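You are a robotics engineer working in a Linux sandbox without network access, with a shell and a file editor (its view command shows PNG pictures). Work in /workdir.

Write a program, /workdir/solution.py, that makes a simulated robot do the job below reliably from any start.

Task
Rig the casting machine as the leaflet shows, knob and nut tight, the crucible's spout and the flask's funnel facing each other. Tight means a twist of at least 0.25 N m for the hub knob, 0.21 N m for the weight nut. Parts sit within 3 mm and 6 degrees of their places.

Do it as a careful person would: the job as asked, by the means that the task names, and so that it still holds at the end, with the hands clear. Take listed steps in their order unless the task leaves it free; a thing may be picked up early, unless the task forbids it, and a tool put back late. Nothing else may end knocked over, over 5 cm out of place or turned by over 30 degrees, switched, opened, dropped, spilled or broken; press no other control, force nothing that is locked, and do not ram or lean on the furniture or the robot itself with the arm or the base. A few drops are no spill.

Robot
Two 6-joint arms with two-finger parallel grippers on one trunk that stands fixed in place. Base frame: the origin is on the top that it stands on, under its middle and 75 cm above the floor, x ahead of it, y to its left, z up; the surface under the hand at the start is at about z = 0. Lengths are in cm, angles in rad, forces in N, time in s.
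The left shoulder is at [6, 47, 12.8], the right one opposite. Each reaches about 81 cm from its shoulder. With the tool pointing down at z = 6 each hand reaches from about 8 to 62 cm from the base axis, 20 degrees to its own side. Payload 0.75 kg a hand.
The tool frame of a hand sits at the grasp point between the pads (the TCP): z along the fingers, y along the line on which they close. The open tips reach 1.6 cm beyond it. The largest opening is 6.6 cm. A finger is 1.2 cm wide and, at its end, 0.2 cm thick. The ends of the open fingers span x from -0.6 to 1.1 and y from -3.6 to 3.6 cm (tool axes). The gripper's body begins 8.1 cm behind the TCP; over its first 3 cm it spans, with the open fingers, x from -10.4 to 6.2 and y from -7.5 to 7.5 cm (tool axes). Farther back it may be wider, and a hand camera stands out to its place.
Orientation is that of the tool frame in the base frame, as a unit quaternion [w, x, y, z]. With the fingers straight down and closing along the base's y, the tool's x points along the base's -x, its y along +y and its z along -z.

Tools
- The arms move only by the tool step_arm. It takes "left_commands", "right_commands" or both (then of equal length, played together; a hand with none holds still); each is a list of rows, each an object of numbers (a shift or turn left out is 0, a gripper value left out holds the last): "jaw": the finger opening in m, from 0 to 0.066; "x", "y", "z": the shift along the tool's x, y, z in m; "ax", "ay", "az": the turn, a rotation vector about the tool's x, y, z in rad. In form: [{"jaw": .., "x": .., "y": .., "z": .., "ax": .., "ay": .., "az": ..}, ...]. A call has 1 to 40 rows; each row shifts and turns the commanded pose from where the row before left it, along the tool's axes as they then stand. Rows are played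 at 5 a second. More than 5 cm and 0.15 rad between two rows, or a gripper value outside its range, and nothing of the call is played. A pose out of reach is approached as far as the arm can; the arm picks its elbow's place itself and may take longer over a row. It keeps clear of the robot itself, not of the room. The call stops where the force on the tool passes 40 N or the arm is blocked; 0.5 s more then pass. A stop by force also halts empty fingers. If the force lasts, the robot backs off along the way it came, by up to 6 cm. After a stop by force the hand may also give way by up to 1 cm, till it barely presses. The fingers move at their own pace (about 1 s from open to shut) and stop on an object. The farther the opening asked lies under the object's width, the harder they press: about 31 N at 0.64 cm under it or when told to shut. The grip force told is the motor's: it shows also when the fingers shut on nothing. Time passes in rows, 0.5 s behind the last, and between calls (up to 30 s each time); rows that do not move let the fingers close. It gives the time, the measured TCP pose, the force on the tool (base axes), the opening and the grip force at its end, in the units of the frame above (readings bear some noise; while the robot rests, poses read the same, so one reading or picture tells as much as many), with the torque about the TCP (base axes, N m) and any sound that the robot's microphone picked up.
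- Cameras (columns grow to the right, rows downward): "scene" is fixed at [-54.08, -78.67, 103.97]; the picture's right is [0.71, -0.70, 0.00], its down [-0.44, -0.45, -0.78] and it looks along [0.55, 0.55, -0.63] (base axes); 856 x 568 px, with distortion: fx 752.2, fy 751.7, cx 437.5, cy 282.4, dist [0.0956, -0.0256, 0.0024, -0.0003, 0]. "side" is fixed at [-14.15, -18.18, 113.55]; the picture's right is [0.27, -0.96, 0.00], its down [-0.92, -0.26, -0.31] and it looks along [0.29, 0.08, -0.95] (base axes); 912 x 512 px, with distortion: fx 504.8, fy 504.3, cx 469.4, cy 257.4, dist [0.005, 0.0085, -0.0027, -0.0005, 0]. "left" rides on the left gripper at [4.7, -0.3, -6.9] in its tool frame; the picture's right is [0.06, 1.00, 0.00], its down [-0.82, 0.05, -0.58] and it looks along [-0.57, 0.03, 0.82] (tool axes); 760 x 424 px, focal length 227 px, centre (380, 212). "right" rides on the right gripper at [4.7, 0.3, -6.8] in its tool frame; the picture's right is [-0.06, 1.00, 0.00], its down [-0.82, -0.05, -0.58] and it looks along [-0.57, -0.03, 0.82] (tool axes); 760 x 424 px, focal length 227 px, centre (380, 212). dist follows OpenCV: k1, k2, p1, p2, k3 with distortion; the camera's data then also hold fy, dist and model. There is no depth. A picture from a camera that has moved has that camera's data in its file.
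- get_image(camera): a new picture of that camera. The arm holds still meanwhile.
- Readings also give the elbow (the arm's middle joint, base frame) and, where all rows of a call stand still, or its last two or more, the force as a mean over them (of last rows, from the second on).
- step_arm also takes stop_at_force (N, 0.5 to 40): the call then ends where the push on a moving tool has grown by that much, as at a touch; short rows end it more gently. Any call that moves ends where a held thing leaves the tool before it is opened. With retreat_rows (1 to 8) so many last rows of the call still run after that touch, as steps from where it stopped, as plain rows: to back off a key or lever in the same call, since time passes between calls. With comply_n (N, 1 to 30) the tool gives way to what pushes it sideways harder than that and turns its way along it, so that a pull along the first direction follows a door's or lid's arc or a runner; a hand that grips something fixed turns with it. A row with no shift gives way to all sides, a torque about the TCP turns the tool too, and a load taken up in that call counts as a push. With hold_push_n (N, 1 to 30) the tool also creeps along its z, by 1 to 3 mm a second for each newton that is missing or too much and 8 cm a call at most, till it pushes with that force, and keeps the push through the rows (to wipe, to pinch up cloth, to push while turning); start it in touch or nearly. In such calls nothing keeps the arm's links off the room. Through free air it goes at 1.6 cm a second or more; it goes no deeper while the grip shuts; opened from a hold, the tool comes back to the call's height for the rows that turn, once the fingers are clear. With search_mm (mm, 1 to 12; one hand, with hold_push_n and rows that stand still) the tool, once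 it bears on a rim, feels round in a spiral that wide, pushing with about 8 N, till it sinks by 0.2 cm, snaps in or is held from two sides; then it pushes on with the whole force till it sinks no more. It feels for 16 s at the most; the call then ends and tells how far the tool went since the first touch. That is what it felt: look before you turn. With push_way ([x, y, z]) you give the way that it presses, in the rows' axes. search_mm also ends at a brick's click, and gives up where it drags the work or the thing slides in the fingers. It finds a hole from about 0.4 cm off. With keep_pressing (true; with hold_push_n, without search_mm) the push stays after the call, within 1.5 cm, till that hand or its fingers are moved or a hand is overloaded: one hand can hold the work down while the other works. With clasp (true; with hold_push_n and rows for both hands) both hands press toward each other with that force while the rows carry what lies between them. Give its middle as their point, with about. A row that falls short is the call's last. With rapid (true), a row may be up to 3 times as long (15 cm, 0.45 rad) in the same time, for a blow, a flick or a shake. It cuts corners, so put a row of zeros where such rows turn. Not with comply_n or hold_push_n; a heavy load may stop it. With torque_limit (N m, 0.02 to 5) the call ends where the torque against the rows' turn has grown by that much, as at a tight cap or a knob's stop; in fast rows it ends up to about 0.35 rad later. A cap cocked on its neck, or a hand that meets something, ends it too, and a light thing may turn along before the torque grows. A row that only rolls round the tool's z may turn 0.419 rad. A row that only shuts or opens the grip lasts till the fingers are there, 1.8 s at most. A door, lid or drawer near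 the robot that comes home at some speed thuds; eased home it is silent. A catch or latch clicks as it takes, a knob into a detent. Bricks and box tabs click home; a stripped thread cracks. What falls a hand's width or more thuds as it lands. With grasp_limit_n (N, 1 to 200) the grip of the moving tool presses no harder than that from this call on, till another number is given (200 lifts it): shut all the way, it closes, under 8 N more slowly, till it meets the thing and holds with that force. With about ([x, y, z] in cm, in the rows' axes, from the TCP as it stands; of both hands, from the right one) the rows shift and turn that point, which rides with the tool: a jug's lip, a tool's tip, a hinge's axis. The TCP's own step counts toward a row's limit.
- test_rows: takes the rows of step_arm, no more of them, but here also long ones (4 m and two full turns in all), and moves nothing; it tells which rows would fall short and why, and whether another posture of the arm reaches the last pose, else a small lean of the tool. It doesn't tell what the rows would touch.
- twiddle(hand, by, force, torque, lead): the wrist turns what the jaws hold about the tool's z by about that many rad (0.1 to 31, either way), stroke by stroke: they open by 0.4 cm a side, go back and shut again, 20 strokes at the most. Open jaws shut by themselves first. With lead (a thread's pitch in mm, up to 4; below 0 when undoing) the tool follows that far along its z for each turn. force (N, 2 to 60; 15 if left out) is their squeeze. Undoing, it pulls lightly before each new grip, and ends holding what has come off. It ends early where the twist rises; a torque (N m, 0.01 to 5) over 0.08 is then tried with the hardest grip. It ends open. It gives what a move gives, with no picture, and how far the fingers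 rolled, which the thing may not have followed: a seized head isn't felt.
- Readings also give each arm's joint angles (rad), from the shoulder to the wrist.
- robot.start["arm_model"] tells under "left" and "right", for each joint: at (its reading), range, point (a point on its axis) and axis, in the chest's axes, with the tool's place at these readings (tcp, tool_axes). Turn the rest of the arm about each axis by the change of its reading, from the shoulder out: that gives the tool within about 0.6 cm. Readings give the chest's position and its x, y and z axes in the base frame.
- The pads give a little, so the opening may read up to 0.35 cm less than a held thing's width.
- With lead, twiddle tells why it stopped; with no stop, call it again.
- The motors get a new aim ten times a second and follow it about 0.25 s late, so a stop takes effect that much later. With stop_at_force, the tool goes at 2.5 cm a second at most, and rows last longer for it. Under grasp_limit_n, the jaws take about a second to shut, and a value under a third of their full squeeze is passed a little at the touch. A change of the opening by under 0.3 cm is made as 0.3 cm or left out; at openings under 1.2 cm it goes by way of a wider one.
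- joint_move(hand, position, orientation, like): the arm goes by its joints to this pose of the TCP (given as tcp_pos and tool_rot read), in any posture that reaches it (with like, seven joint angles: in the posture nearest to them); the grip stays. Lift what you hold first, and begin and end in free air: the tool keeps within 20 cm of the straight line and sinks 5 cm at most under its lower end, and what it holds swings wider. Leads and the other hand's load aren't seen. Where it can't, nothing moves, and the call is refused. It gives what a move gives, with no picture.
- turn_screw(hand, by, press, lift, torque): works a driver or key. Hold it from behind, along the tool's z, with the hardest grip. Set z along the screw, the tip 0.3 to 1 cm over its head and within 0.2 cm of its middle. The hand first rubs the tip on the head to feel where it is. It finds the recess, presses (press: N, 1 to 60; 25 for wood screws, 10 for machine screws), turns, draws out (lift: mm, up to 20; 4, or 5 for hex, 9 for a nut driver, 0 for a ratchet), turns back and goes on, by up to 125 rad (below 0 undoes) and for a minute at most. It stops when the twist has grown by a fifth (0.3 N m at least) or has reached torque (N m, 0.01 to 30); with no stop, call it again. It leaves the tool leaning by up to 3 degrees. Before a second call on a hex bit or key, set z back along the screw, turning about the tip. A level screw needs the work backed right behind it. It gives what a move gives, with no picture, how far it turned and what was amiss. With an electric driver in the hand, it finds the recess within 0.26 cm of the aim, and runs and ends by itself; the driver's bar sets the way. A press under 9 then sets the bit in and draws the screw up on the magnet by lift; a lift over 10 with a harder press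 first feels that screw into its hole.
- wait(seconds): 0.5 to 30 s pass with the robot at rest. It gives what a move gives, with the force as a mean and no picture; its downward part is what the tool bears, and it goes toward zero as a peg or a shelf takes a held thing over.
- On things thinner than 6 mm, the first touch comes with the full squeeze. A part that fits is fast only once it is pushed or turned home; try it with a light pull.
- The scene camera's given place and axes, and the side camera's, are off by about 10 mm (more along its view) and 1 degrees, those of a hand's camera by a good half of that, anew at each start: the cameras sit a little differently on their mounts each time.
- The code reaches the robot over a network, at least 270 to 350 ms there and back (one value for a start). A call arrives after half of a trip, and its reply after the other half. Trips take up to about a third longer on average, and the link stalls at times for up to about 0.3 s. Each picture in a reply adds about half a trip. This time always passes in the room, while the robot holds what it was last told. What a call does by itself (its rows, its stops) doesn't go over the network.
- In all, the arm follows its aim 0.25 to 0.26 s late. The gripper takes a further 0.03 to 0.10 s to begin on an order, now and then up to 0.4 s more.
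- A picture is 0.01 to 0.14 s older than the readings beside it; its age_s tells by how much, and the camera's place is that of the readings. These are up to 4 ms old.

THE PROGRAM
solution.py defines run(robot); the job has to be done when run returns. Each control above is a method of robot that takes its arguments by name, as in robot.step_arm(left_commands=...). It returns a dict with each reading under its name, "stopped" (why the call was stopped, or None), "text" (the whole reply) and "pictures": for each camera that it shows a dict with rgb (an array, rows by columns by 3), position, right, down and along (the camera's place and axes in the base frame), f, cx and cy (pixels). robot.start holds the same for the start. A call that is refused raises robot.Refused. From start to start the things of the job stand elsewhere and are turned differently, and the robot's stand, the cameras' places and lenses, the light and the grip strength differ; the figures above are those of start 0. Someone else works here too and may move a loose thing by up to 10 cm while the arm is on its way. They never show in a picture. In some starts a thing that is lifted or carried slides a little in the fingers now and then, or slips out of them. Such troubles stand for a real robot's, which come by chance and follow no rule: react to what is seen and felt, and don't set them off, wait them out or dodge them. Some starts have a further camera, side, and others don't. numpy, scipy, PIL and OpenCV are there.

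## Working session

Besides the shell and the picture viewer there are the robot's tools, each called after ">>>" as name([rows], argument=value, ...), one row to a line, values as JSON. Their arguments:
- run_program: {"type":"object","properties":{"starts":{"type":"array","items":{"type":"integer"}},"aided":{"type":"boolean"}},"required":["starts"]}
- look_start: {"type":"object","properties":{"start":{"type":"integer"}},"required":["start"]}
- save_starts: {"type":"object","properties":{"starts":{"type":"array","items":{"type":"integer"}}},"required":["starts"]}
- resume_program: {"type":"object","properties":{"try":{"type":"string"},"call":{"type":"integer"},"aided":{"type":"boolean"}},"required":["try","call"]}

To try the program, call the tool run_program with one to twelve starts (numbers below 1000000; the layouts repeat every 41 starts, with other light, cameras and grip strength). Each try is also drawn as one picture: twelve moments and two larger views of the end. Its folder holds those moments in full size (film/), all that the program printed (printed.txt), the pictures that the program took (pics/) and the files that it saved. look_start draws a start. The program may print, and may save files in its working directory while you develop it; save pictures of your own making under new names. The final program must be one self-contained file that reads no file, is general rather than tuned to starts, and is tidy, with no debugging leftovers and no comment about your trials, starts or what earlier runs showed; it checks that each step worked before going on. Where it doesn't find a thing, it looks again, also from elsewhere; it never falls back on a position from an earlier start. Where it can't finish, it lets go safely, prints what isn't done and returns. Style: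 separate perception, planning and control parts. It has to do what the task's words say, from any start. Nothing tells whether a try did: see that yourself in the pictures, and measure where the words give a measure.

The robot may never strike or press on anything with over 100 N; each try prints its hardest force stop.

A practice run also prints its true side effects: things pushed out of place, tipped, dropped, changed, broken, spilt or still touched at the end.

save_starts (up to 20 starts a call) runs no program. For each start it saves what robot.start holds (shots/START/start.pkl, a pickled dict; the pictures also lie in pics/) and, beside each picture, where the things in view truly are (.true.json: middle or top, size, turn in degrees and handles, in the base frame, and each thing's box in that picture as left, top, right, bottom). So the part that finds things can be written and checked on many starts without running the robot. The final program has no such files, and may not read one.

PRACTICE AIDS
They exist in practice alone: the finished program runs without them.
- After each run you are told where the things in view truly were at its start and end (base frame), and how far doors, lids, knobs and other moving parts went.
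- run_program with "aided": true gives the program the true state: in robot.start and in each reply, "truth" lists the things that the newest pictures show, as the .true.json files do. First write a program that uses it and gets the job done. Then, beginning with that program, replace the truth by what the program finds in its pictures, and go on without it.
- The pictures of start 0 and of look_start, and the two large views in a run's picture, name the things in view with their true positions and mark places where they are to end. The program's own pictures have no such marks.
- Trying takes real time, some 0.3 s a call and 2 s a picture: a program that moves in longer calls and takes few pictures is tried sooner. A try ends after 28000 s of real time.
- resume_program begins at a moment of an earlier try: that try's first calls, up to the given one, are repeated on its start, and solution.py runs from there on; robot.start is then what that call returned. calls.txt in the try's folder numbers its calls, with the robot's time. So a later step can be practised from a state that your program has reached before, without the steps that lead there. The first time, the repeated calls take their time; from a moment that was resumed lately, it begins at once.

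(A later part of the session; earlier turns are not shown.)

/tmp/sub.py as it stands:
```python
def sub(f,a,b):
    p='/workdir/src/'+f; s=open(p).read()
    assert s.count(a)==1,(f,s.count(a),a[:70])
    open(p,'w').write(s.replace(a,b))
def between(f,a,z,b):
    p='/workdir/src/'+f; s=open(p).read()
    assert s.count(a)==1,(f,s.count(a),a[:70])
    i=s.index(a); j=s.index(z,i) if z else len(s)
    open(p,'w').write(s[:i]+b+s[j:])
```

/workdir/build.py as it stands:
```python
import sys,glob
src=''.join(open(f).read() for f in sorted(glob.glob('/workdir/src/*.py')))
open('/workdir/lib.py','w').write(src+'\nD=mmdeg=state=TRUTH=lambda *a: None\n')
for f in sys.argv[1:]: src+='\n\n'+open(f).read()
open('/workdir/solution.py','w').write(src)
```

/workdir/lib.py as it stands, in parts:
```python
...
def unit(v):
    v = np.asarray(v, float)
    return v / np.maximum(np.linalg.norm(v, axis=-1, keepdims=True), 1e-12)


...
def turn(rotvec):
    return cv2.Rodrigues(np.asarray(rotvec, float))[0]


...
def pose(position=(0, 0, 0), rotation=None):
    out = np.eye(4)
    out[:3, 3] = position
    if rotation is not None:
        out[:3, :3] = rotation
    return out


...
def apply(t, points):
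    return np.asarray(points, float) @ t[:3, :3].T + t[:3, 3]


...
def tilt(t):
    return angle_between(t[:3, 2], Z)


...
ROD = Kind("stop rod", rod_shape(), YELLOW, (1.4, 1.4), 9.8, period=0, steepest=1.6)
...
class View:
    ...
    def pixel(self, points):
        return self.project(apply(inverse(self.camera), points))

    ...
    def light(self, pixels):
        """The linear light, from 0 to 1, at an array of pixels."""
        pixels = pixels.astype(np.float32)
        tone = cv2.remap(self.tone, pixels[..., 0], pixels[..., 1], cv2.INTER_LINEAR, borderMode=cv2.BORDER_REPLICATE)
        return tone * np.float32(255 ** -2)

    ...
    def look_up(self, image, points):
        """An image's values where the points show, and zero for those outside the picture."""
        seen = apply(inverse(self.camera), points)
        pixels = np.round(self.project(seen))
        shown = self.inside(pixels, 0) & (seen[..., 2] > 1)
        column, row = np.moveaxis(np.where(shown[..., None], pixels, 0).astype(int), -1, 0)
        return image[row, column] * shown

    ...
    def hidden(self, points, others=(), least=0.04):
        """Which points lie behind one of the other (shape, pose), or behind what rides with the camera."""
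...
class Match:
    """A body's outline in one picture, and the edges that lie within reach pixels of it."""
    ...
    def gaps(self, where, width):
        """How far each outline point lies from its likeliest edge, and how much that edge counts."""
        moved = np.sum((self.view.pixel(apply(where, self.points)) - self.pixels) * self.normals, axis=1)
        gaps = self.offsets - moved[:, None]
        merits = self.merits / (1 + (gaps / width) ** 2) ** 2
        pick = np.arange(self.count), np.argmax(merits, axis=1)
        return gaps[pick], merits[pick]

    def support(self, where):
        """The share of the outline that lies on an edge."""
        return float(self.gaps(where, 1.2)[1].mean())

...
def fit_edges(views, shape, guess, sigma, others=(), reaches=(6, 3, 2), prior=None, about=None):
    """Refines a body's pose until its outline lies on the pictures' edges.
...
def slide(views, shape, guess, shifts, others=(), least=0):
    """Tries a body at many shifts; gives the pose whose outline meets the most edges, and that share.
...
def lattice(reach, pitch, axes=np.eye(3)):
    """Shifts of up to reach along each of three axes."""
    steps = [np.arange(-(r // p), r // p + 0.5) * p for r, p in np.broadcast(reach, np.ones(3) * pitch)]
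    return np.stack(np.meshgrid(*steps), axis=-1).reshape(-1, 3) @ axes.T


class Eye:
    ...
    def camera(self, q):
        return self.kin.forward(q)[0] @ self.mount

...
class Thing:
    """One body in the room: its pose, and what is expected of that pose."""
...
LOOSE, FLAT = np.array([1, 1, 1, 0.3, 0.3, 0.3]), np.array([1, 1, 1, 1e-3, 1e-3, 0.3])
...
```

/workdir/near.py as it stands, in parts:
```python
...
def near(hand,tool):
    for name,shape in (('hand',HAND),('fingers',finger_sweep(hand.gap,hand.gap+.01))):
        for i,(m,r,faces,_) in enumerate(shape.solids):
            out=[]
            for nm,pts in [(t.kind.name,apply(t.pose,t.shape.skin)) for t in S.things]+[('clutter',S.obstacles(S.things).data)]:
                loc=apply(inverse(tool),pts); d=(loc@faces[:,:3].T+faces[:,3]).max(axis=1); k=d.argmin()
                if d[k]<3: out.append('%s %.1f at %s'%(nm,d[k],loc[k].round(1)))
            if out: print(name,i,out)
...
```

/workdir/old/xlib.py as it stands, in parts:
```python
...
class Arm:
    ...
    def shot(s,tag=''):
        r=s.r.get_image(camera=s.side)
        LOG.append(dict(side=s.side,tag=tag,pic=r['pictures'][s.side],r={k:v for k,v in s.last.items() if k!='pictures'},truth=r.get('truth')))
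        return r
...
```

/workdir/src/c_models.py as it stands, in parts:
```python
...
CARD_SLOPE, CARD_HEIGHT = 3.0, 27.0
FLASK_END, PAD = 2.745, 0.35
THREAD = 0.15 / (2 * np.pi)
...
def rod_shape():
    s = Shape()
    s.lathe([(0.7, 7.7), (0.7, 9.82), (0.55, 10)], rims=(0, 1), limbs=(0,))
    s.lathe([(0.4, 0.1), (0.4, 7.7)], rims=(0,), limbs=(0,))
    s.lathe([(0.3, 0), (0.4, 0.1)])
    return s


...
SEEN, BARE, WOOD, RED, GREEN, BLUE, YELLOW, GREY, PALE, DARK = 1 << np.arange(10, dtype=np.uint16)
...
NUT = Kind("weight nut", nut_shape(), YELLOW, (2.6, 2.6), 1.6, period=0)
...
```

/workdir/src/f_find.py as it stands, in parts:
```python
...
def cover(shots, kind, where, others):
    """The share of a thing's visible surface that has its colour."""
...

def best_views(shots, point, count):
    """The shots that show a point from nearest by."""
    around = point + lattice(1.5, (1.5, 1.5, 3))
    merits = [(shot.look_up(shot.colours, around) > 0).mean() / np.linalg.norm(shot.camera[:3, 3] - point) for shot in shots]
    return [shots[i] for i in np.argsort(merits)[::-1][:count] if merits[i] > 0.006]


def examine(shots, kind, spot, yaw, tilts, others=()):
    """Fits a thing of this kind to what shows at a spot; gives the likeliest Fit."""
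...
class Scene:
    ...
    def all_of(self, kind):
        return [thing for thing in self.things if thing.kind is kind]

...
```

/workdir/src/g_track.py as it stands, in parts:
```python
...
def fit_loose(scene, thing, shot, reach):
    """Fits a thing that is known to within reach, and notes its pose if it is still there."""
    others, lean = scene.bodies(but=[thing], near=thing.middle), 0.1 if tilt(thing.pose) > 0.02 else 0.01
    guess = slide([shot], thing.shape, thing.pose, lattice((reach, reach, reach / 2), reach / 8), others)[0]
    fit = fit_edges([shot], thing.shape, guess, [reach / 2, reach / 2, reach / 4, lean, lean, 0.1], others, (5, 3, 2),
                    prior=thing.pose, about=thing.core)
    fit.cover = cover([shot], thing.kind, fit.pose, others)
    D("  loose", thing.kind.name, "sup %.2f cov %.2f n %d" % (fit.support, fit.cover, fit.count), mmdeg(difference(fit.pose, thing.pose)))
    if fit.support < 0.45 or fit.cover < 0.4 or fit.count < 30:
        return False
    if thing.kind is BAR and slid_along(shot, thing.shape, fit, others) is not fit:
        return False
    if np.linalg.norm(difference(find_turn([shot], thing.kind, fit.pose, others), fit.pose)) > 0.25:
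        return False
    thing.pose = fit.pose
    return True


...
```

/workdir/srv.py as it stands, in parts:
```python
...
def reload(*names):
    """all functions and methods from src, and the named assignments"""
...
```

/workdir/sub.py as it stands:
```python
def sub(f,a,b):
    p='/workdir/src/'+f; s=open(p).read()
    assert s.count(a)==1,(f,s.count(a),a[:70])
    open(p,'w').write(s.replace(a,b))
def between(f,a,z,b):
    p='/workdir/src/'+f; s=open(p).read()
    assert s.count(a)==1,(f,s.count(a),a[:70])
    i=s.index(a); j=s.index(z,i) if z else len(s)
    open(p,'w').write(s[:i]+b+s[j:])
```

```bash
cd /workdir; cat > /tmp/q.txt <<'E'
core=apply(fit.pose,ROD.core)
for a in np.arange(-0.06,0.02,0.005):
    w=pose(core,turn(a*Z))@pose(-core)@fit.pose
    w=pose(core,turn(-0.03*np.cross(w[:3,2],Z)*-1))@pose(-core)@w
    ms=[Match(sh,ROD.shape,w,[],2) for sh in near]
    print('%.3f'%a, w[:3,2:].T.round(2).ravel(), [ '%.2f'%m.gaps(w,1.2)[1][m.points[:,2]<7.6].mean() for m in ms], '%.2f'%slide(near[:3],ROD.shape,w,lattice(0.2,0.05))[1], '%.2f'%fit_edges(near,ROD.shape,w,LOOSE,(),(2,)).support)
sh=near[1]; w=pose(core,turn(-0.04*Z))@pose(-core)@fit.pose
p=np.array([[x,0,4.] for x in np.arange(-0.9,0.91,0.1)]); 
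for sh in near[:3]:
    side=unit(np.cross(w[:3,2],sh.camera[:3,3]-apply(w,4*Z)))
    print(np.sqrt(sh.light(sh.pixel(apply(w,4*Z)+p[:,:1]*side)[None])[0]).T.round(2))
E
./ask b < /tmp/q.txt
```

```text
-0.060 [ 1.    0.03  0.04 44.75 49.12  0.3 ] ['0.18', '0.08', '0.29', '0.37', '0.44'] 0.75 0.46
-0.055 [ 1.    0.03  0.04 44.75 49.07  0.3 ] ['0.16', '0.08', '0.34', '0.31', '0.33'] 0.76 0.46
-0.050 [ 1.    0.04  0.04 44.75 49.03  0.3 ] ['0.17', '0.07', '0.39', '0.23', '0.26'] 0.77 0.46
-0.045 [ 1.    0.04  0.04 44.75 48.98  0.3 ] ['0.18', '0.08', '0.40', '0.16', '0.22'] 0.77 0.44
-0.040 [ 1.    0.05  0.04 44.75 48.94  0.3 ] ['0.20', '0.06', '0.38', '0.12', '0.20'] 0.78 0.43
-0.035 [ 1.    0.05  0.04 44.76 48.89  0.3 ] ['0.22', '0.07', '0.33', '0.09', '0.18'] 0.78 0.42
-0.030 [ 1.    0.06  0.04 44.76 48.84  0.3 ] ['0.17', '0.09', '0.33', '0.07', '0.17'] 0.78 0.42
-0.025 [ 1.    0.06  0.04 44.76 48.8   0.3 ] ['0.11', '0.12', '0.35', '0.07', '0.18'] 0.77 0.46
-0.020 [ 1.    0.07  0.04 44.77 48.75  0.3 ] ['0.08', '0.16', '0.39', '0.10', '0.25'] 0.76 0.49
-0.015 [ 1.    0.07  0.04 44.77 48.71  0.3 ] ['0.09', '0.23', '0.36', '0.12', '0.34'] 0.75 0.49
-0.010 [ 1.    0.08  0.04 44.77 48.66  0.3 ] ['0.10', '0.29', '0.31', '0.15', '0.45'] 0.74 0.49
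-0.005 [ 1.    0.08  0.04 44.78 48.62  0.3 ] ['0.17', '0.29', '0.27', '0.23', '0.48'] 0.73 0.49
-0.000 [ 1.    0.09  0.04 44.78 48.57  0.3 ] ['0.28', '0.27', '0.26', '0.30', '0.46'] 0.71 0.49
0.005 [ 0.99  0.09  0.04 44.78 48.52  0.3 ] ['0.32', '0.27', '0.25', '0.34', '0.41'] 0.70 0.48
0.010 [ 0.99  0.1   0.04 44.79 48.48  0.3 ] ['0.30', '0.29', '0.28', '0.32', '0.37'] 0.69 0.46
0.015 [ 0.99  0.1   0.04 44.79 48.43  0.3 ] ['0.29', '0.33', '0.31', '0.30', '0.33'] 0.68 0.46
[[0.37 0.35 0.31 0.29 0.26 0.27 0.37 0.55 0.79 0.85 0.88 0.71 0.44 0.35 0.27 0.29 0.32 0.35 0.36]
 [0.3  0.28 0.25 0.23 0.22 0.22 0.34 0.54 0.8  0.85 0.89 0.71 0.42 0.3  0.22 0.24 0.26 0.28 0.29]
 [0.24 0.22 0.2  0.19 0.17 0.18 0.31 0.52 0.78 0.84 0.89 0.7  0.39 0.27 0.18 0.2  0.21 0.22 0.23]]
[[0.41 0.39 0.37 0.36 0.35 0.33 0.36 0.52 0.72 0.74 0.63 0.49 0.36 0.3  0.26 0.27 0.29 0.32 0.35]
 [0.32 0.31 0.3  0.29 0.28 0.27 0.32 0.51 0.71 0.75 0.64 0.49 0.35 0.27 0.22 0.22 0.24 0.26 0.29]
 [0.25 0.25 0.24 0.23 0.23 0.22 0.29 0.48 0.7  0.74 0.64 0.48 0.32 0.23 0.18 0.18 0.2  0.21 0.23]]
[[0.11 0.11 0.11 0.11 0.11 0.11 0.11 0.12 0.11 0.12 0.12 0.14 0.22 0.22 0.17 0.14 0.15 0.18 0.22]
 [0.09 0.09 0.09 0.09 0.09 0.09 0.1  0.1  0.1  0.1  0.1  0.13 0.19 0.19 0.14 0.11 0.12 0.15 0.18]
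 [0.07 0.07 0.07 0.07 0.08 0.08 0.08 0.08 0.08 0.08 0.08 0.11 0.17 0.15 0.1  0.08 0.1  0.12 0.14]]
```

```bash
cd /workdir; grep -n "cover(" src/*.py; for s in 0 4 10 11; do echo "== $s"; grep -E "=====|lost|TROUBLE|placed|lowered|entered|hover" runs/035_start$s/log.txt | cut -c1-170 | head -24; done
```

```text
src/f_find.py:67:def cover(shots, kind, where, others):
src/f_find.py:127:    fit.cover = cover(shots, kind, fit.pose, others) if fit.count else 0.0
src/g_track.py:16:    fit.cover = cover([shot], thing.kind, fit.pose, others)
src/g_track.py:78:    fit.cover = cover(shots, thing.kind, fit.pose, others)
src/r_job.py:172:    def recover(self):
== 0
[56] lost stop rod
[81] ===== stop rod : stop rod cost 11.9 (0, 46, 1) 3.926990816987241 None [55.06 39.    0.43] tilt 1.53
[94] hover [ 0.  -0.8 -5.5 -0.1 -0.2 -0. ] gap 1.26/31 F [0.1 0.1 0.7] Tz 0.03 j5 -1.34
[96] hover [-0.2 -0.1  0.   0.2  0.1  0. ] gap 1.26/31 F [ 0.2 -0.1  0.4] Tz -0.03 j5 -1.30
[116] entered [ 0.4  0.3 -4.   1.8 -1.  -1.4] gap 1.26/31 F [ 0.9 -0.2  1.2] Tz 0.00 j5 -1.31
[126] lowered [ 1.4 -1.4 -1.2 -0.2 -0.5 -0.2] gap 1.26/31 F [-0.5  1.8  5.1] Tz -0.01 j5 -1.10
[130] placed stop rod [ 1.1 -0.7 -0.6 -0.1  0.2  0. ] ('truth', [33.9, 1.3, 5.8], 6.0, 0)
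[132] placed stop rod [ 0.5 -0.6 -0.   0.2  0.3  0. ] ('truth', [33.9, 1.3, 5.8], 6.0, 0)
== 4
[55] lost stop rod
[94] ===== stop rod : stop rod cost 33.0 (0, np.int64(49), 8) None [15.8 14.   0.7] [17.78  4.01  0.33] tilt 1.53
[99] TROUBLE the fingers do not get down to the stop rod ['gap 2.59/0 F [ 2.3 -1.3 14.4] Tz 0.02 j5 2.62', 'gap 6.59/0 F [-1.5 -0.1 -1.1] Tz -0.04 j5 0.19']
[100] ===== stop rod : stop rod cost 51.4 (0, 46, 20) 3.665191429188092 None [17.12  4.61 -1.86] tilt 1.30
[113] hover [-2.   2.5 -9.8  0.1  0.5  0. ] gap 1.26/27 F [ 0.2 -0.3  0.2] Tz -0.01 j5 1.00
[115] hover [ 1.  -0.5 -0.6 -0.  -0.1 -0. ] gap 1.26/27 F [ 0.4 -0.3  0.6] Tz 0.00 j5 0.97
[139] entered [-0.3 -0.2 -4.8  1.   1.1  1. ] gap 1.26/27 F [-0.1  0.2  0.6] Tz 0.04 j5 0.97
[148] lowered [-0.7 -1.  -0.4 -0.5  0.2 -0.3] gap 1.26/26 F [-0.8  0.6  7.4] Tz 0.25 j5 0.88
[152] placed stop rod [-0.4 -0.6 -0.5 -0.4  0.4 -0. ] ('truth', [28.9, -3.7, 5.8], -174.0, 0)
[155] placed stop rod [-0.3 -0.1 -0.2 -0.   0.3 -0. ] ('truth', [28.9, -3.7, 5.8], -174.0, 0)
== 10
[55] lost stop rod
[278] ===== stop rod : stop rod cost 22.8 (0, np.int64(49), 23) None [52.62 42.61  0.7 ] [44.72 48.52  0.75] tilt 1.57
[296] lost stop rod
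[310] ===== stop rod : stop rod cost 31.6 (0, 46, 18) 5.759586531581287 None [53.35 42.58 -1.6 ] tilt 1.34
[314] lost stop rod
[327] ===== stop rod : stop rod cost 27.3 (0, 46, 18) 5.759586531581287 None [52.14 42.89 -2.03] tilt 1.28
[340] hover [-0.7  0.6 -6.  -0.1 -0.4 -0. ] gap 1.27/21 F [ 0.4 -0.2  0.4] Tz -0.06 j5 -0.56
[342] hover [-0.2 -0.  -0.   0.2  0.   0. ] gap 1.27/21 F [ 0.2 -0.6  0.8] Tz -0.03 j5 -0.53
[371] entered [ 0.6 -0.4 -4.6  1.3 -2.2 -0.9] gap 1.27/21 F [0.6 0.4 0.3] Tz 0.05 j5 -0.53
[376] lowered [ 0.1 -0.5 13.2 -0.  -1.2 -0.2] gap 1.27/21 F [-3.8  6.2 13.1] Tz -0.08 j5 -0.50
[382] lowered [ 1.  -0.7  9.4 -0.5 -0.7  0. ] gap 1.27/21 F [-1.6  0.7  5.1] Tz 0.01 j5 -0.50
[396] lowered [ 0.9 -0.8  3.8 -0.2 -0.7  0. ] gap 1.27/21 F [-1.3  4.2  5.4] Tz -0.13 j5 -0.51
[411] lowered [ 0.8 -0.6  3.5 -0.2 -0.3  0.4] gap 1.27/20 F [-2.2  2.6  7.4] Tz -0.18 j5 -0.52
[428] lowered [ 1.1 -0.6  5.9 -0.5 -0.5  0.2] gap 1.27/22 F [-2.8  5.1 11.3] Tz -0.36 j5 -0.50
[428] TROUBLE the stop rod sticks on its way down ['gap 1.27/22 F [-2.8  5.1 11.3] Tz -0.36 j5 -0.50', 'gap 6.60/0 F [-0.6  0.  -0.8] Tz 0.00 j5 0.15']
[432] ===== stop rod : stop rod cost 0.0 (0, 0, 12) -0.5154812424388004 None [34.18  1.25  1.45] tilt 0.02
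[444] lowered [-0.2  0.1 -0.5 -0.1  0.4 -0.3] gap 1.27/21 F [ 0.1 -0.5  7.3] Tz 0.04 j5 2.05
[448] placed stop rod [-0.3  0.7 -0.6  0.3  0.1  0. ] ('truth', [33.9, 1.3, 5.8], -145.0, 0)
[450] placed stop rod [-0.   0.7 -0.7  0.4 -0.   0. ] ('truth', [33.9, 1.3, 5.8], -145.0, 0)
== 11
[56] lost stop rod
[187] ===== stop rod : stop rod cost 26.3 (1, np.int64(49), 10) None [ 13.3 -18.5   0.7] [30.05 -6.12  0.32] tilt 1.49
[206] lost stop rod
[232] ===== stop rod : stop rod cost 29.8 (1, 46, 12) 2.0943951023931953 None [ 13.59 -16.99  -2.22] tilt 1.26
[234] lost stop rod
[247] ===== stop rod : stop rod cost 9.1 (1, 46, 12) 2.0943951023931953 None [ 13.35 -18.69  -0.12] tilt 1.47
[259] hover [-2.1 -1.  -7.1 -1.   1.   0. ] gap 1.25/33 F [0.5 0.1 0.7] Tz 0.04 j5 -1.32
[261] hover [-0.3  0.7  0.1 -0.1  0.   0. ] gap 1.25/33 F [ 0.4 -0.   0.6] Tz 0.02 j5 -1.36
[302] entered [ 0.2 -0.5 -4.3 -1.9 -0.9  1.7] gap 1.25/33 F [ 0.7 -0.2  0.3] Tz 0.02 j5 -1.36
[311] lowered [ 0.7  0.9 -0.9 -0.   0.2  0.2] gap 1.25/33 F [-0.8 -1.6  4.7] Tz 0.01 j5 -1.15
[315] placed stop rod [ 0.8  0.4 -1.  -0.   0.1  0. ] ('truth', [33.9, -3.7, 5.8], -138.0, 0)
[317] placed stop rod [-0.4  0.6  0.3  0.3  0.7  0. ] ('truth', [33.9, -3.7, 5.8], -138.0, 0)
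```

```bash
cd /workdir; cat > /tmp/e.py <<'E'
from sub import *
between('f_find.py','def cover(','def best_views(','''def share_in(colour, shots, points, others):
    """The share of the visible points that have a colour."""
    flags = np.concatenate([shot.look_up(shot.colours, points[~shot.hidden(points, others)]) for shot in shots])
    return ((flags & colour) > 0).sum() / max((flags > 0).sum(), 10)


def judge_colour(shots, kind, fit, others):
    """Notes a fit's cover. The shaft of a stop rod that has fallen over has faint edges, so its colour counts as support."""
    skin = kind.shape.skin[kind.shape.skin[:, 2] > ROD_SHAFT] if kind is ROD else kind.shape.skin
    middle = skin.mean(axis=0)
    fit.cover = share_in(kind.colour, shots, apply(fit.pose, middle + 0.85 * (skin[::len(skin) // 150 + 1] - middle)), others)
    if kind is ROD and tilt(fit.pose) > 1:
        fit.support += 0.2 * share_in(GREY, shots, apply(fit.pose, np.outer(np.arange(0.5, ROD_SHAFT, 0.2), Z)), others)


''')
sub('f_find.py','''    fit.cover = cover(shots, kind, fit.pose, others) if fit.count else 0.0
''','''    if fit.count:
        judge_colour(shots, kind, fit, others)
''')
sub('g_track.py','fit.cover = cover([shot], thing.kind, fit.pose, others)','judge_colour([shot], thing.kind, fit, others)')
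sub('g_track.py','fit.cover = cover(shots, thing.kind, fit.pose, others)','judge_colour(shots, thing.kind, fit, others)')
sub('g_track.py','0.1 if tilt(thing.pose) > 0.02 else 0.01','0.1 if 0.02 < tilt(thing.pose) and abs(thing.pose[2, 2]) > 0.15 else 0.01')
sub('c_models.py','FLASK_END, PAD = 2.745, 0.35','FLASK_END, ROD_SHAFT, PAD = 2.745, 7.7, 0.35')
sub('c_models.py','[(0.7, 7.7), (0.7, 9.82)','[(0.7, ROD_SHAFT), (0.7, 9.82)')
sub('c_models.py','[(0.4, 0.1), (0.4, 7.7)]','[(0.4, 0.1), (0.4, ROD_SHAFT)]')
E
./py /tmp/e.py; python3 build.py /tmp/x_both.py
cat > /tmp/q.txt <<'E'
reload('ROD_SHAFT')
fit=examine(near,ROD,spot,0,[1.57]); print(fit.pose[:3,2:].T.round(2).ravel(),'%.2f'%fit.support,fit.count,fit.cover)
th=Thing(ROD,fit.pose)
for sh in near: print(fit_loose(scene,th,sh,0.8), th.pose[:3,2:].T.round(2).ravel())
nut=scene.all_of(NUT)[0]; sv=best_views(scene.survey,nut.core,5)
fit=examine(sv,ROD,nut.core,0,[1.57,1.1]); print('nut as rod',fit.pose[:3,2:].T.round(2).ravel(),'%.2f'%fit.support,fit.count,fit.cover)
E
./ask b < /tmp/q.txt
```

```text
[ 0.99  0.09  0.06 44.81 48.53  0.15] 0.66 758 1.0
[88]   loose stop rod sup 0.64 cov 1.00 n 164 [ 0.1  0.1 -0.5 -0.   0.  -0.1]
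True [ 0.99  0.09  0.06 44.82 48.54  0.1 ]
[88]   loose stop rod sup 0.65 cov 1.00 n 146 [-0.1  1.   1.  -0.   0.1 -0.6]
True [ 0.99  0.08  0.06 44.81 48.64  0.2 ]
[88]   loose stop rod sup 0.76 cov 1.00 n 148 [ 0.   2.  -0.2 -0.   0.1 -1.3]
True [ 1.    0.06  0.06 44.81 48.84  0.18]
[88]   loose stop rod sup 0.68 cov 1.00 n 156 [-0.3 -3.1  0.9 -0.   0.2  2. ]
True [ 0.99  0.09  0.05 44.78 48.52  0.27]
[88]   loose stop rod sup 0.79 cov 1.00 n 133 [ 0.5  1.  -1.   0.   0.  -0.8]
True [ 1.    0.08  0.05 44.84 48.63  0.17]
nut as rod [-0.45 -0.72  0.52 36.13 50.52 -1.01] 0.23 283 0.5168316831683168
```

```bash
cd /workdir; pkill -f srv.py; python3 build.py x_dev.py
```

```text
(no output)
```

>>> run_program(starts=[33,35,37,38,39,48,50,63], aided=true)

```text
start 33: the program ran to its end; ended at 2630 s after 1213 calls; force stops 0; side effects: none; picture: runs/036_start33/film.png
truly, at the start (base frame, cm): casting arm middle [23.0, -12.8, 4.9], turned -87.0 degrees; thick washer middle [12.4, 20.0, 0.4], turned 163.0 degrees; counterweight middle [31.6, 28.4, 1.7], turned -17.0 degrees; counterweight middle [28.0, 8.5, 0.7], turned -114.0 degrees; counterweight middle [38.0, 38.3, 0.7], turned 74.0 degrees; stop rod middle [45.5, 27.0, 6.0], turned -90.0 degrees; flask cradle middle [41.7, -32.4, 1.4], turned 175.0 degrees; plaster flask middle [44.0, -40.5, 2.5], turned -176.0 degrees; crucible carriage middle [22.0, -44.5, 0.9], turned -155.0 degrees; crucible middle [33.7, -19.0, 1.9], turned 148.0 degrees; hub knob middle [43.0, 3.2, 1.1], turned 86.0 degrees; weight nut middle [9.4, 10.2, 0.8], turned 86.0 degrees; flask chock middle [34.5, -28.0, 1.2], turned -90.0 degrees; thumb nut middle [21.7, 69.5, 2.0], turned -90.0 degrees;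 arm rest middle [24.9, -10.3, 0.6], turned -88.0 degrees; weight board middle [35.5, 23.5, 1.5], turned -90.0 degrees
truly, at the end (base frame, cm): casting arm middle [37.5, -5.3, 9.9], turned -90.0 degrees; thick washer middle [37.5, -3.6, 7.8], turned -28.0 degrees; counterweight middle [37.5, 8.1, 8.1], turned -62.0 degrees; counterweight middle [37.5, 8.0, 10.9], turned -171.0 degrees; counterweight middle [37.4, 8.1, 9.5], turned 59.0 degrees; stop rod middle [33.9, -8.7, 5.8], turned -134.0 degrees; flask cradle middle [37.6, -17.6, 8.7], turned 91.0 degrees; plaster flask middle [37.6, -17.7, 11.0], turned -89.0 degrees; crucible carriage middle [37.6, -10.7, 8.3], turned -91.0 degrees; crucible middle [37.5, -11.4, 10.1], turned -92.0 degrees; hub knob middle [37.5, -3.5, 9.3], turned 50.0 degrees; weight nut middle [37.5, 8.0, 12.4], turned -29.0 degrees; stepped stick middle [37.0, -56.5, 8.0], turned -90.0 degrees; end knob middle [29.5, -56.5, 2.0], turned -90.0 degrees; stick board middle [33.5, -56.5, 1.0], turned -90.0 degrees; flask chock middle [34.5, -28.0, 1.2], turned -90.0 degrees
Trouble: the right arm was held up (stopped in row 11 (right hand): the held thing left the tool; the commanded pose is now the measured one)
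Trouble: the stop rod does not go onto its place
The machine is rigged.
calls 1213 cpu 86 MB 284

start 35: the program ran to its end; ended at 2284 s after 975 calls; force stops 0; side effects: none; picture: runs/036_start35/film.png
truly, at the start (base frame, cm): casting arm middle [17.2, -3.3, 4.1], turned -85.0 degrees; thick washer middle [46.2, 5.6, 0.4], turned -14.0 degrees; counterweight middle [39.3, 9.7, 0.7], turned 40.0 degrees; counterweight middle [18.7, 33.7, 0.7], turned -157.0 degrees; counterweight middle [30.1, 18.3, 1.7], turned -10.0 degrees; stop rod middle [45.5, 27.0, 6.0], turned -90.0 degrees; flask cradle middle [35.6, -19.4, 1.4], turned 4.0 degrees; plaster flask middle [26.3, -35.8, 2.5], turned 79.0 degrees; crucible carriage middle [14.2, -24.6, 0.9], turned -176.0 degrees; crucible middle [44.4, -24.6, 1.9], turned -87.0 degrees; hub knob middle [6.8, 15.9, 1.1], turned 97.0 degrees; weight nut middle [48.1, 11.0, 0.8], turned 170.0 degrees; flask chock middle [34.5, -28.0, 1.2], turned -90.0 degrees; arm rest middle [22.6, -3.0, 0.6], turned -85.0 degrees; weight board middle [35.5, 23.5, 1.5], turned -90.0 degrees; casting machine leaflet middle [61.9, -3.5, 13.3], turned -90.0 degrees
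truly, at the end (base frame, cm): casting arm middle [37.5, -5.3, 9.9], turned -90.0 degrees; thick washer middle [37.5, -3.5, 7.8], turned 37.0 degrees; counterweight middle [37.5, 7.9, 10.9], turned 72.0 degrees; counterweight middle [37.5, 8.0, 9.5], turned -110.0 degrees; counterweight middle [37.5, 8.0, 8.1], turned 86.0 degrees; stop rod middle [33.9, -8.7, 5.8], turned -5.0 degrees; flask cradle middle [37.5, -17.7, 8.8], turned 90.0 degrees; plaster flask middle [37.5, -17.8, 11.0], turned -90.0 degrees; crucible carriage middle [37.5, -10.7, 8.3], turned 90.0 degrees; crucible middle [37.5, -11.3, 10.2], turned -90.0 degrees; hub knob middle [37.5, -3.5, 9.3], turned -54.0 degrees; weight nut middle [37.4, 8.0, 12.4], turned 10.0 degrees; stepped stick middle [37.0, -56.5, 8.0], turned -90.0 degrees; end knob middle [29.5, -56.5, 2.0], turned -90.0 degrees; stick board middle [33.5, -56.5, 1.0], turned -90.0 degrees; flask chock middle [34.5, -28.0, 1.2], turned -90.0 degrees
Trouble: the right arm does not reach that far
Trouble: the machine does not show
Trouble: the right arm was held up (stopped in row 6 (right hand): the held thing left the tool; the commanded pose is now the measured one)
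The machine is rigged.
calls 975 cpu 72 MB 274

start 37: the program ran to its end; ended at 2438 s after 1026 calls; force stops 0; side effects: none; picture: runs/036_start37/film.png
truly, at the start (base frame, cm): casting arm middle [21.6, -1.1, 3.7], turned 96.0 degrees; thick washer middle [28.3, 33.4, 0.4], turned -152.0 degrees; counterweight middle [31.3, 6.7, 0.7], turned 165.0 degrees; counterweight middle [55.6, 20.8, 0.7], turned 112.0 degrees; counterweight middle [40.7, -10.3, 0.7], turned 122.0 degrees; stop rod middle [40.5, 27.0, 6.0], turned -90.0 degrees; flask cradle middle [32.5, -15.4, 1.4], turned -134.0 degrees; plaster flask middle [44.9, 1.2, 2.5], turned 85.0 degrees; crucible carriage middle [6.5, -31.1, 0.9], turned -82.0 degrees; crucible middle [16.0, -25.1, 1.9], turned -83.0 degrees; hub knob middle [6.2, 27.4, 1.1], turned -177.0 degrees; weight nut middle [4.7, 9.1, 0.8], turned 59.0 degrees; weight board middle [30.5, 23.5, 1.5], turned -90.0 degrees; casting machine leaflet middle [56.7, -5.7, 13.3], turned -89.0 degrees; flask chock middle [29.5, -28.0, 1.2], turned -90.0 degrees; arm rest middle [17.0, -4.2, 0.6], turned -85.0 degrees
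truly, at the end (base frame, cm): casting arm middle [32.5, -5.3, 9.9], turned -90.0 degrees; thick washer middle [32.5, -3.5, 7.8], turned -178.0 degrees; counterweight middle [32.5, 8.1, 9.5], turned 82.0 degrees; counterweight middle [32.6, 8.0, 8.1], turned 112.0 degrees; counterweight middle [32.6, 8.0, 10.9], turned 143.0 degrees; stop rod middle [28.9, -8.7, 5.8], turned 8.0 degrees; flask cradle middle [32.3, -17.7, 8.8], turned -90.0 degrees; plaster flask middle [32.3, -17.7, 11.0], turned -90.0 degrees; crucible carriage middle [32.4, -10.6, 8.3], turned 90.0 degrees; crucible middle [32.4, -11.3, 10.2], turned -90.0 degrees; hub knob middle [32.5, -3.5, 9.3], turned 64.0 degrees; weight nut middle [32.6, 8.0, 12.4], turned 34.0 degrees; stepped stick middle [32.0, -56.5, 8.0], turned -90.0 degrees; end knob middle [24.5, -56.5, 2.0], turned -90.0 degrees; stick board middle [28.5, -56.5, 1.0], turned -90.0 degrees; flask chock middle [29.5, -28.0, 1.2], turned -90.0 degrees
The machine is rigged.
calls 1026 cpu 109 MB 309

start 38: the program ran to its end; ended at 2344 s after 1005 calls; force stops 0; side effects: none; picture: runs/036_start38/film.png
truly, at the start (base frame, cm): casting arm middle [25.0, 1.5, 3.7], turned -95.0 degrees; thick washer middle [48.5, 11.6, 0.4], turned -82.0 degrees; counterweight middle [31.6, 47.5, 0.7], turned 38.0 degrees; counterweight middle [34.0, 26.0, 1.6], turned 70.0 degrees; counterweight middle [54.9, 30.0, 0.7], turned 88.0 degrees; stop rod middle [46.3, 36.7, 6.0], turned -89.0 degrees; flask cradle middle [20.4, -31.1, 1.4], turned -112.0 degrees; plaster flask middle [41.4, -9.3, 2.5], turned 48.0 degrees; crucible carriage middle [4.7, -10.1, 0.9], turned 175.0 degrees; crucible middle [35.0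, -34.6, 1.9], turned 134.0 degrees; hub knob middle [44.5, 19.0, 1.1], turned -159.0 degrees; weight nut middle [14.6, 23.3, 0.8], turned 158.0 degrees; stepped stick middle [37.0, -46.5, 8.0], turned -90.0 degrees; flask chock middle [34.5, -18.0, 1.2], turned -90.0 degrees; arm rest middle [20.2, 3.2, 0.6], turned -96.0 degrees; end knob middle [29.5, -46.5, 2.0], turned -90.0 degrees
truly, at the end (base frame, cm): casting arm middle [37.5, 4.7, 9.9], turned -90.0 degrees; thick washer middle [37.6, 6.5, 7.8], turned -143.0 degrees; counterweight middle [37.5, 18.0, 9.5], turned 72.0 degrees; counterweight middle [37.5, 18.0, 10.9], turned 53.0 degrees; counterweight middle [37.6, 18.0, 8.1], turned 165.0 degrees; stop rod middle [33.9, 1.3, 5.8], turned -117.0 degrees; flask cradle middle [37.5, -7.6, 8.8], turned -90.0 degrees; plaster flask middle [37.5, -7.8, 11.0], turned -90.0 degrees; crucible carriage middle [37.5, -0.7, 8.3], turned 89.0 degrees; crucible middle [37.5, -1.4, 10.2], turned -91.0 degrees; hub knob middle [37.5, 6.5, 9.3], turned -43.0 degrees; weight nut middle [37.5, 18.0, 12.4], turned 131.0 degrees; stepped stick middle [37.0, -46.5, 8.0], turned -90.0 degrees; end knob middle [29.5, -46.5, 2.0], turned -90.0 degrees; stick board middle [33.5, -46.5, 1.0], turned -90.0 degrees; weight board middle [36.3, 33.0, 1.5], turned -89.0 degrees
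Trouble: the right arm was held up (stopped in row 7 (right hand): the held thing left the tool; the commanded pose is now the measured one)
Trouble: the left arm was held up (stopped in row 12 (left hand): the held thing left the tool; the commanded pose is now the measured one)
Trouble: the right arm was held up (stopped in row 9 (right hand): the held thing left the tool; the commanded pose is now the measured one)
The machine is rigged.
calls 1005 cpu 80 MB 275

start 39: the program ran to its end; ended at 2196 s after 931 calls; force stops 0; side effects: none; picture: runs/036_start39/film.png
truly, at the start (base frame, cm): casting arm middle [23.0, 16.5, 4.9], turned -90.0 degrees; thick washer middle [29.4, 24.6, 0.4], turned 90.0 degrees; counterweight middle [44.2, 29.2, 0.7], turned 37.0 degrees; counterweight middle [6.4, 20.7, 0.7], turned -56.0 degrees; counterweight middle [50.1, 54.9, 0.7], turned 129.0 degrees; stop rod middle [45.5, 47.0, 6.0], turned -90.0 degrees; flask cradle middle [31.0, -23.4, 1.4], turned -17.0 degrees; plaster flask middle [35.9, 2.9, 2.5], turned 172.0 degrees; crucible carriage middle [46.0, 0.8, 0.9], turned -146.0 degrees; crucible middle [8.0, -15.9, 1.9], turned 121.0 degrees; hub knob middle [15.1, 26.4, 1.1], turned -175.0 degrees; weight nut middle [31.6, 31.9, 0.8], turned 66.0 degrees; flask chock middle [34.5, -8.0, 1.2], turned -90.0 degrees; arm rest middle [23.0, 16.5, 0.6], turned -90.0 degrees; stepped stick middle [37.0, -36.5, 8.0], turned -90.0 degrees; casting machine leaflet middle [61.9, 16.5, 13.3], turned -90.0 degrees
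truly, at the end (base frame, cm): casting arm middle [37.5, 14.7, 9.9], turned -90.0 degrees; thick washer middle [37.4, 16.5, 7.8], turned 76.0 degrees; counterweight middle [37.5, 28.0, 10.9], turned 171.0 degrees; counterweight middle [37.6, 27.9, 9.5], turned 66.0 degrees; counterweight middle [37.6, 27.9, 8.1], turned 19.0 degrees; stop rod middle [33.9, 11.3, 5.8], turned -116.0 degrees; flask cradle middle [37.4, 2.3, 8.8], turned 90.0 degrees; plaster flask middle [37.4, 2.3, 11.0], turned -90.0 degrees; crucible carriage middle [37.4, 9.3, 8.3], turned 89.0 degrees; crucible middle [37.4, 8.6, 10.2], turned -91.0 degrees; hub knob middle [37.5, 16.5, 9.3], turned -158.0 degrees; weight nut middle [37.6, 28.0, 12.4], turned -83.0 degrees; stepped stick middle [37.0, -36.5, 8.0], turned -90.0 degrees; end knob middle [29.5, -36.5, 2.0], turned -90.0 degrees; weight board middle [35.5, 43.5, 1.5], turned -90.0 degrees; stick board middle [33.5, -36.5, 1.0], turned -90.0 degrees
The machine is rigged.
calls 931 cpu 72 MB 279

start 48: the program ran to its end; ended at 2141 s after 952 calls; force stops 0; side effects: none; picture: runs/036_start48/film.png
truly, at the start (base frame, cm): casting arm middle [15.2, 16.2, 3.7], turned 83.0 degrees; thick washer middle [62.3, 23.5, 0.4], turned -58.0 degrees; counterweight middle [44.5, 8.3, 0.7], turned 168.0 degrees; counterweight middle [40.3, 40.0, 0.7], turned -142.0 degrees; counterweight middle [36.7, 20.2, 1.7], turned 46.0 degrees; stop rod middle [45.5, 27.0, 6.0], turned -90.0 degrees; flask cradle middle [19.9, -36.1, 1.4], turned -2.0 degrees; plaster flask middle [29.1, -14.9, 2.5], turned -177.0 degrees; crucible carriage middle [43.0, -15.9, 0.9], turned 45.0 degrees; crucible middle [35.2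, -38.9, 1.9], turned -157.0 degrees; hub knob middle [25.3, 33.8, 1.1], turned 180.0 degrees; weight nut middle [28.2, 18.4, 1.8], turned 37.0 degrees; weight board middle [35.5, 23.5, 1.5], turned -90.0 degrees; flask chock middle [34.5, -28.0, 1.2], turned -90.0 degrees; arm rest middle [17.1, -1.7, 0.6], turned -99.0 degrees; casting machine leaflet middle [61.9, -3.5, 13.3], turned -90.0 degrees
truly, at the end (base frame, cm): casting arm middle [37.5, -5.3, 9.9], turned -91.0 degrees; thick washer middle [37.5, -3.5, 7.8], turned -69.0 degrees; counterweight middle [37.6, 8.0, 10.9], turned -69.0 degrees; counterweight middle [37.7, 7.9, 9.5], turned -36.0 degrees; counterweight middle [37.7, 8.0, 8.1], turned 88.0 degrees; stop rod middle [33.9, -8.7, 5.8], turned -28.0 degrees; flask cradle middle [37.2, -17.7, 8.8], turned 90.0 degrees; plaster flask middle [37.2, -17.8, 11.0], turned -90.0 degrees; crucible carriage middle [37.4, -10.7, 8.3], turned -91.0 degrees; crucible middle [37.4, -11.4, 10.2], turned -88.0 degrees; hub knob middle [37.5, -3.5, 9.3], turned 80.0 degrees; weight nut middle [37.7, 8.0, 12.4], turned 7.0 degrees; stepped stick middle [37.0, -56.5, 8.0], turned -90.0 degrees; end knob middle [29.5, -56.5, 2.0], turned -90.0 degrees; stick board middle [33.5, -56.5, 1.0], turned -90.0 degrees; flask chock middle [34.5, -28.0, 1.2], turned -90.0 degrees
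Trouble: the right arm does not reach that far
The machine is rigged.
calls 952 cpu 77 MB 289

start 50: the program ran to its end; ended at 2078 s after 910 calls; force stops 0; side effects: none; picture: runs/036_start50/film.png
truly, at the start (base frame, cm): casting arm middle [28.5, -1.3, 4.5], turned -111.0 degrees; thick washer middle [13.2, 1.9, 0.4], turned -117.0 degrees; counterweight middle [14.7, 23.7, 0.7], turned 170.0 degrees; counterweight middle [32.1, 18.8, 1.7], turned -165.0 degrees; counterweight middle [39.2, 37.5, 0.7], turned 0.0 degrees; stop rod middle [45.5, 27.0, 6.0], turned -90.0 degrees; flask cradle middle [42.6, -15.4, 1.4], turned 79.0 degrees; plaster flask middle [26.5, -26.6, 2.5], turned -160.0 degrees; crucible carriage middle [43.1, -26.6, 0.9], turned -87.0 degrees; crucible middle [14.0, -21.4, 1.9], turned -52.0 degrees; hub knob middle [42.7, 9.7, 1.1], turned -131.0 degrees; weight nut middle [23.3, 35.5, 0.8], turned 44.0 degrees; flask chock middle [34.5, -28.0, 1.2], turned -90.0 degrees; arm rest middle [22.9, -3.5, 0.6], turned -90.0 degrees; weight board middle [35.5, 23.5, 1.5], turned -90.0 degrees; casting machine leaflet middle [59.9, -8.3, 13.3], turned -94.0 degrees
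truly, at the end (base frame, cm): casting arm middle [37.5, -5.3, 9.9], turned -90.0 degrees; thick washer middle [37.5, -3.5, 7.8], turned 153.0 degrees; counterweight middle [37.6, 8.1, 8.1], turned -104.0 degrees; counterweight middle [37.7, 8.0, 10.9], turned 70.0 degrees; counterweight middle [37.7, 8.0, 9.5], turned 111.0 degrees; stop rod middle [33.9, -8.7, 5.8], turned -12.0 degrees; flask cradle middle [37.4, -17.7, 8.8], turned 90.0 degrees; plaster flask middle [37.4, -17.7, 11.0], turned -90.0 degrees; crucible carriage middle [37.5, -10.7, 8.3], turned 89.0 degrees; crucible middle [37.5, -11.4, 10.1], turned -89.0 degrees; hub knob middle [37.5, -3.5, 9.3], turned -8.0 degrees; weight nut middle [37.6, 8.0, 12.4], turned 57.0 degrees; stepped stick middle [37.0, -56.5, 8.0], turned -90.0 degrees; end knob middle [29.5, -56.5, 2.0], turned -90.0 degrees; stick board middle [33.5, -56.5, 1.0], turned -90.0 degrees; flask chock middle [34.5, -28.0, 1.2], turned -90.0 degrees
The machine is rigged.
calls 910 cpu 62 MB 264

start 63: the program ran to its end; ended at 2193 s after 933 calls; force stops 0; side effects: none; picture: runs/036_start63/film.png
truly, at the start (base frame, cm): casting arm middle [24.3, 2.8, 4.9], turned 76.0 degrees; thick washer middle [-1.4, 22.4, 0.4], turned -120.0 degrees; counterweight middle [25.5, 37.9, 1.7], turned -5.0 degrees; counterweight middle [21.3, 23.3, 1.7], turned 5.0 degrees; counterweight middle [42.5, 0.8, 0.7], turned -60.0 degrees; stop rod middle [39.1, 39.5, 6.0], turned -72.0 degrees; flask cradle middle [38.3, -11.5, 1.4], turned -45.0 degrees; plaster flask middle [44.9, 10.1, 2.5], turned -103.0 degrees; crucible carriage middle [12.8, -27.9, 0.9], turned -26.0 degrees; crucible middle [36.1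, -35.2, 1.9], turned -99.0 degrees; hub knob middle [41.7, 33.5, 2.1], turned 62.0 degrees; weight nut middle [24.7, 46.8, 0.8], turned 5.0 degrees; flask chock middle [29.5, -18.0, 1.2], turned -90.0 degrees; arm rest middle [21.5, 7.3, 0.6], turned -79.0 degrees; casting machine leaflet middle [56.9, 6.5, 13.3], turned -90.0 degrees; stepped stick middle [32.0, -46.5, 8.0], turned -90.0 degrees
truly, at the end (base frame, cm): casting arm middle [32.5, 4.7, 9.9], turned -90.0 degrees; thick washer middle [32.5, 6.5, 7.8], turned 14.0 degrees; counterweight middle [32.7, 18.0, 9.5], turned -83.0 degrees; counterweight middle [32.6, 18.0, 8.1], turned -125.0 degrees; counterweight middle [32.7, 18.0, 10.9], turned 23.0 degrees; stop rod middle [28.9, 1.3, 5.8], turned -105.0 degrees; flask cradle middle [32.5, -7.7, 8.7], turned -90.0 degrees; plaster flask middle [32.5, -7.7, 11.0], turned -90.0 degrees; crucible carriage middle [32.5, -0.7, 8.3], turned 90.0 degrees; crucible middle [32.5, -1.4, 10.1], turned -88.0 degrees; hub knob middle [32.5, 6.5, 9.3], turned 108.0 degrees; weight nut middle [32.6, 18.0, 12.4], turned -167.0 degrees; stepped stick middle [32.0, -46.5, 8.0], turned -90.0 degrees; end knob middle [24.5, -46.5, 2.0], turned -90.0 degrees; stick board middle [28.5, -46.5, 1.0], turned -90.0 degrees; weight board middle [30.7, 33.0, 1.5], turned -72.0 degrees
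Trouble: the left arm does not reach that far
The machine is rigged.
calls 933 cpu 71 MB 264
```

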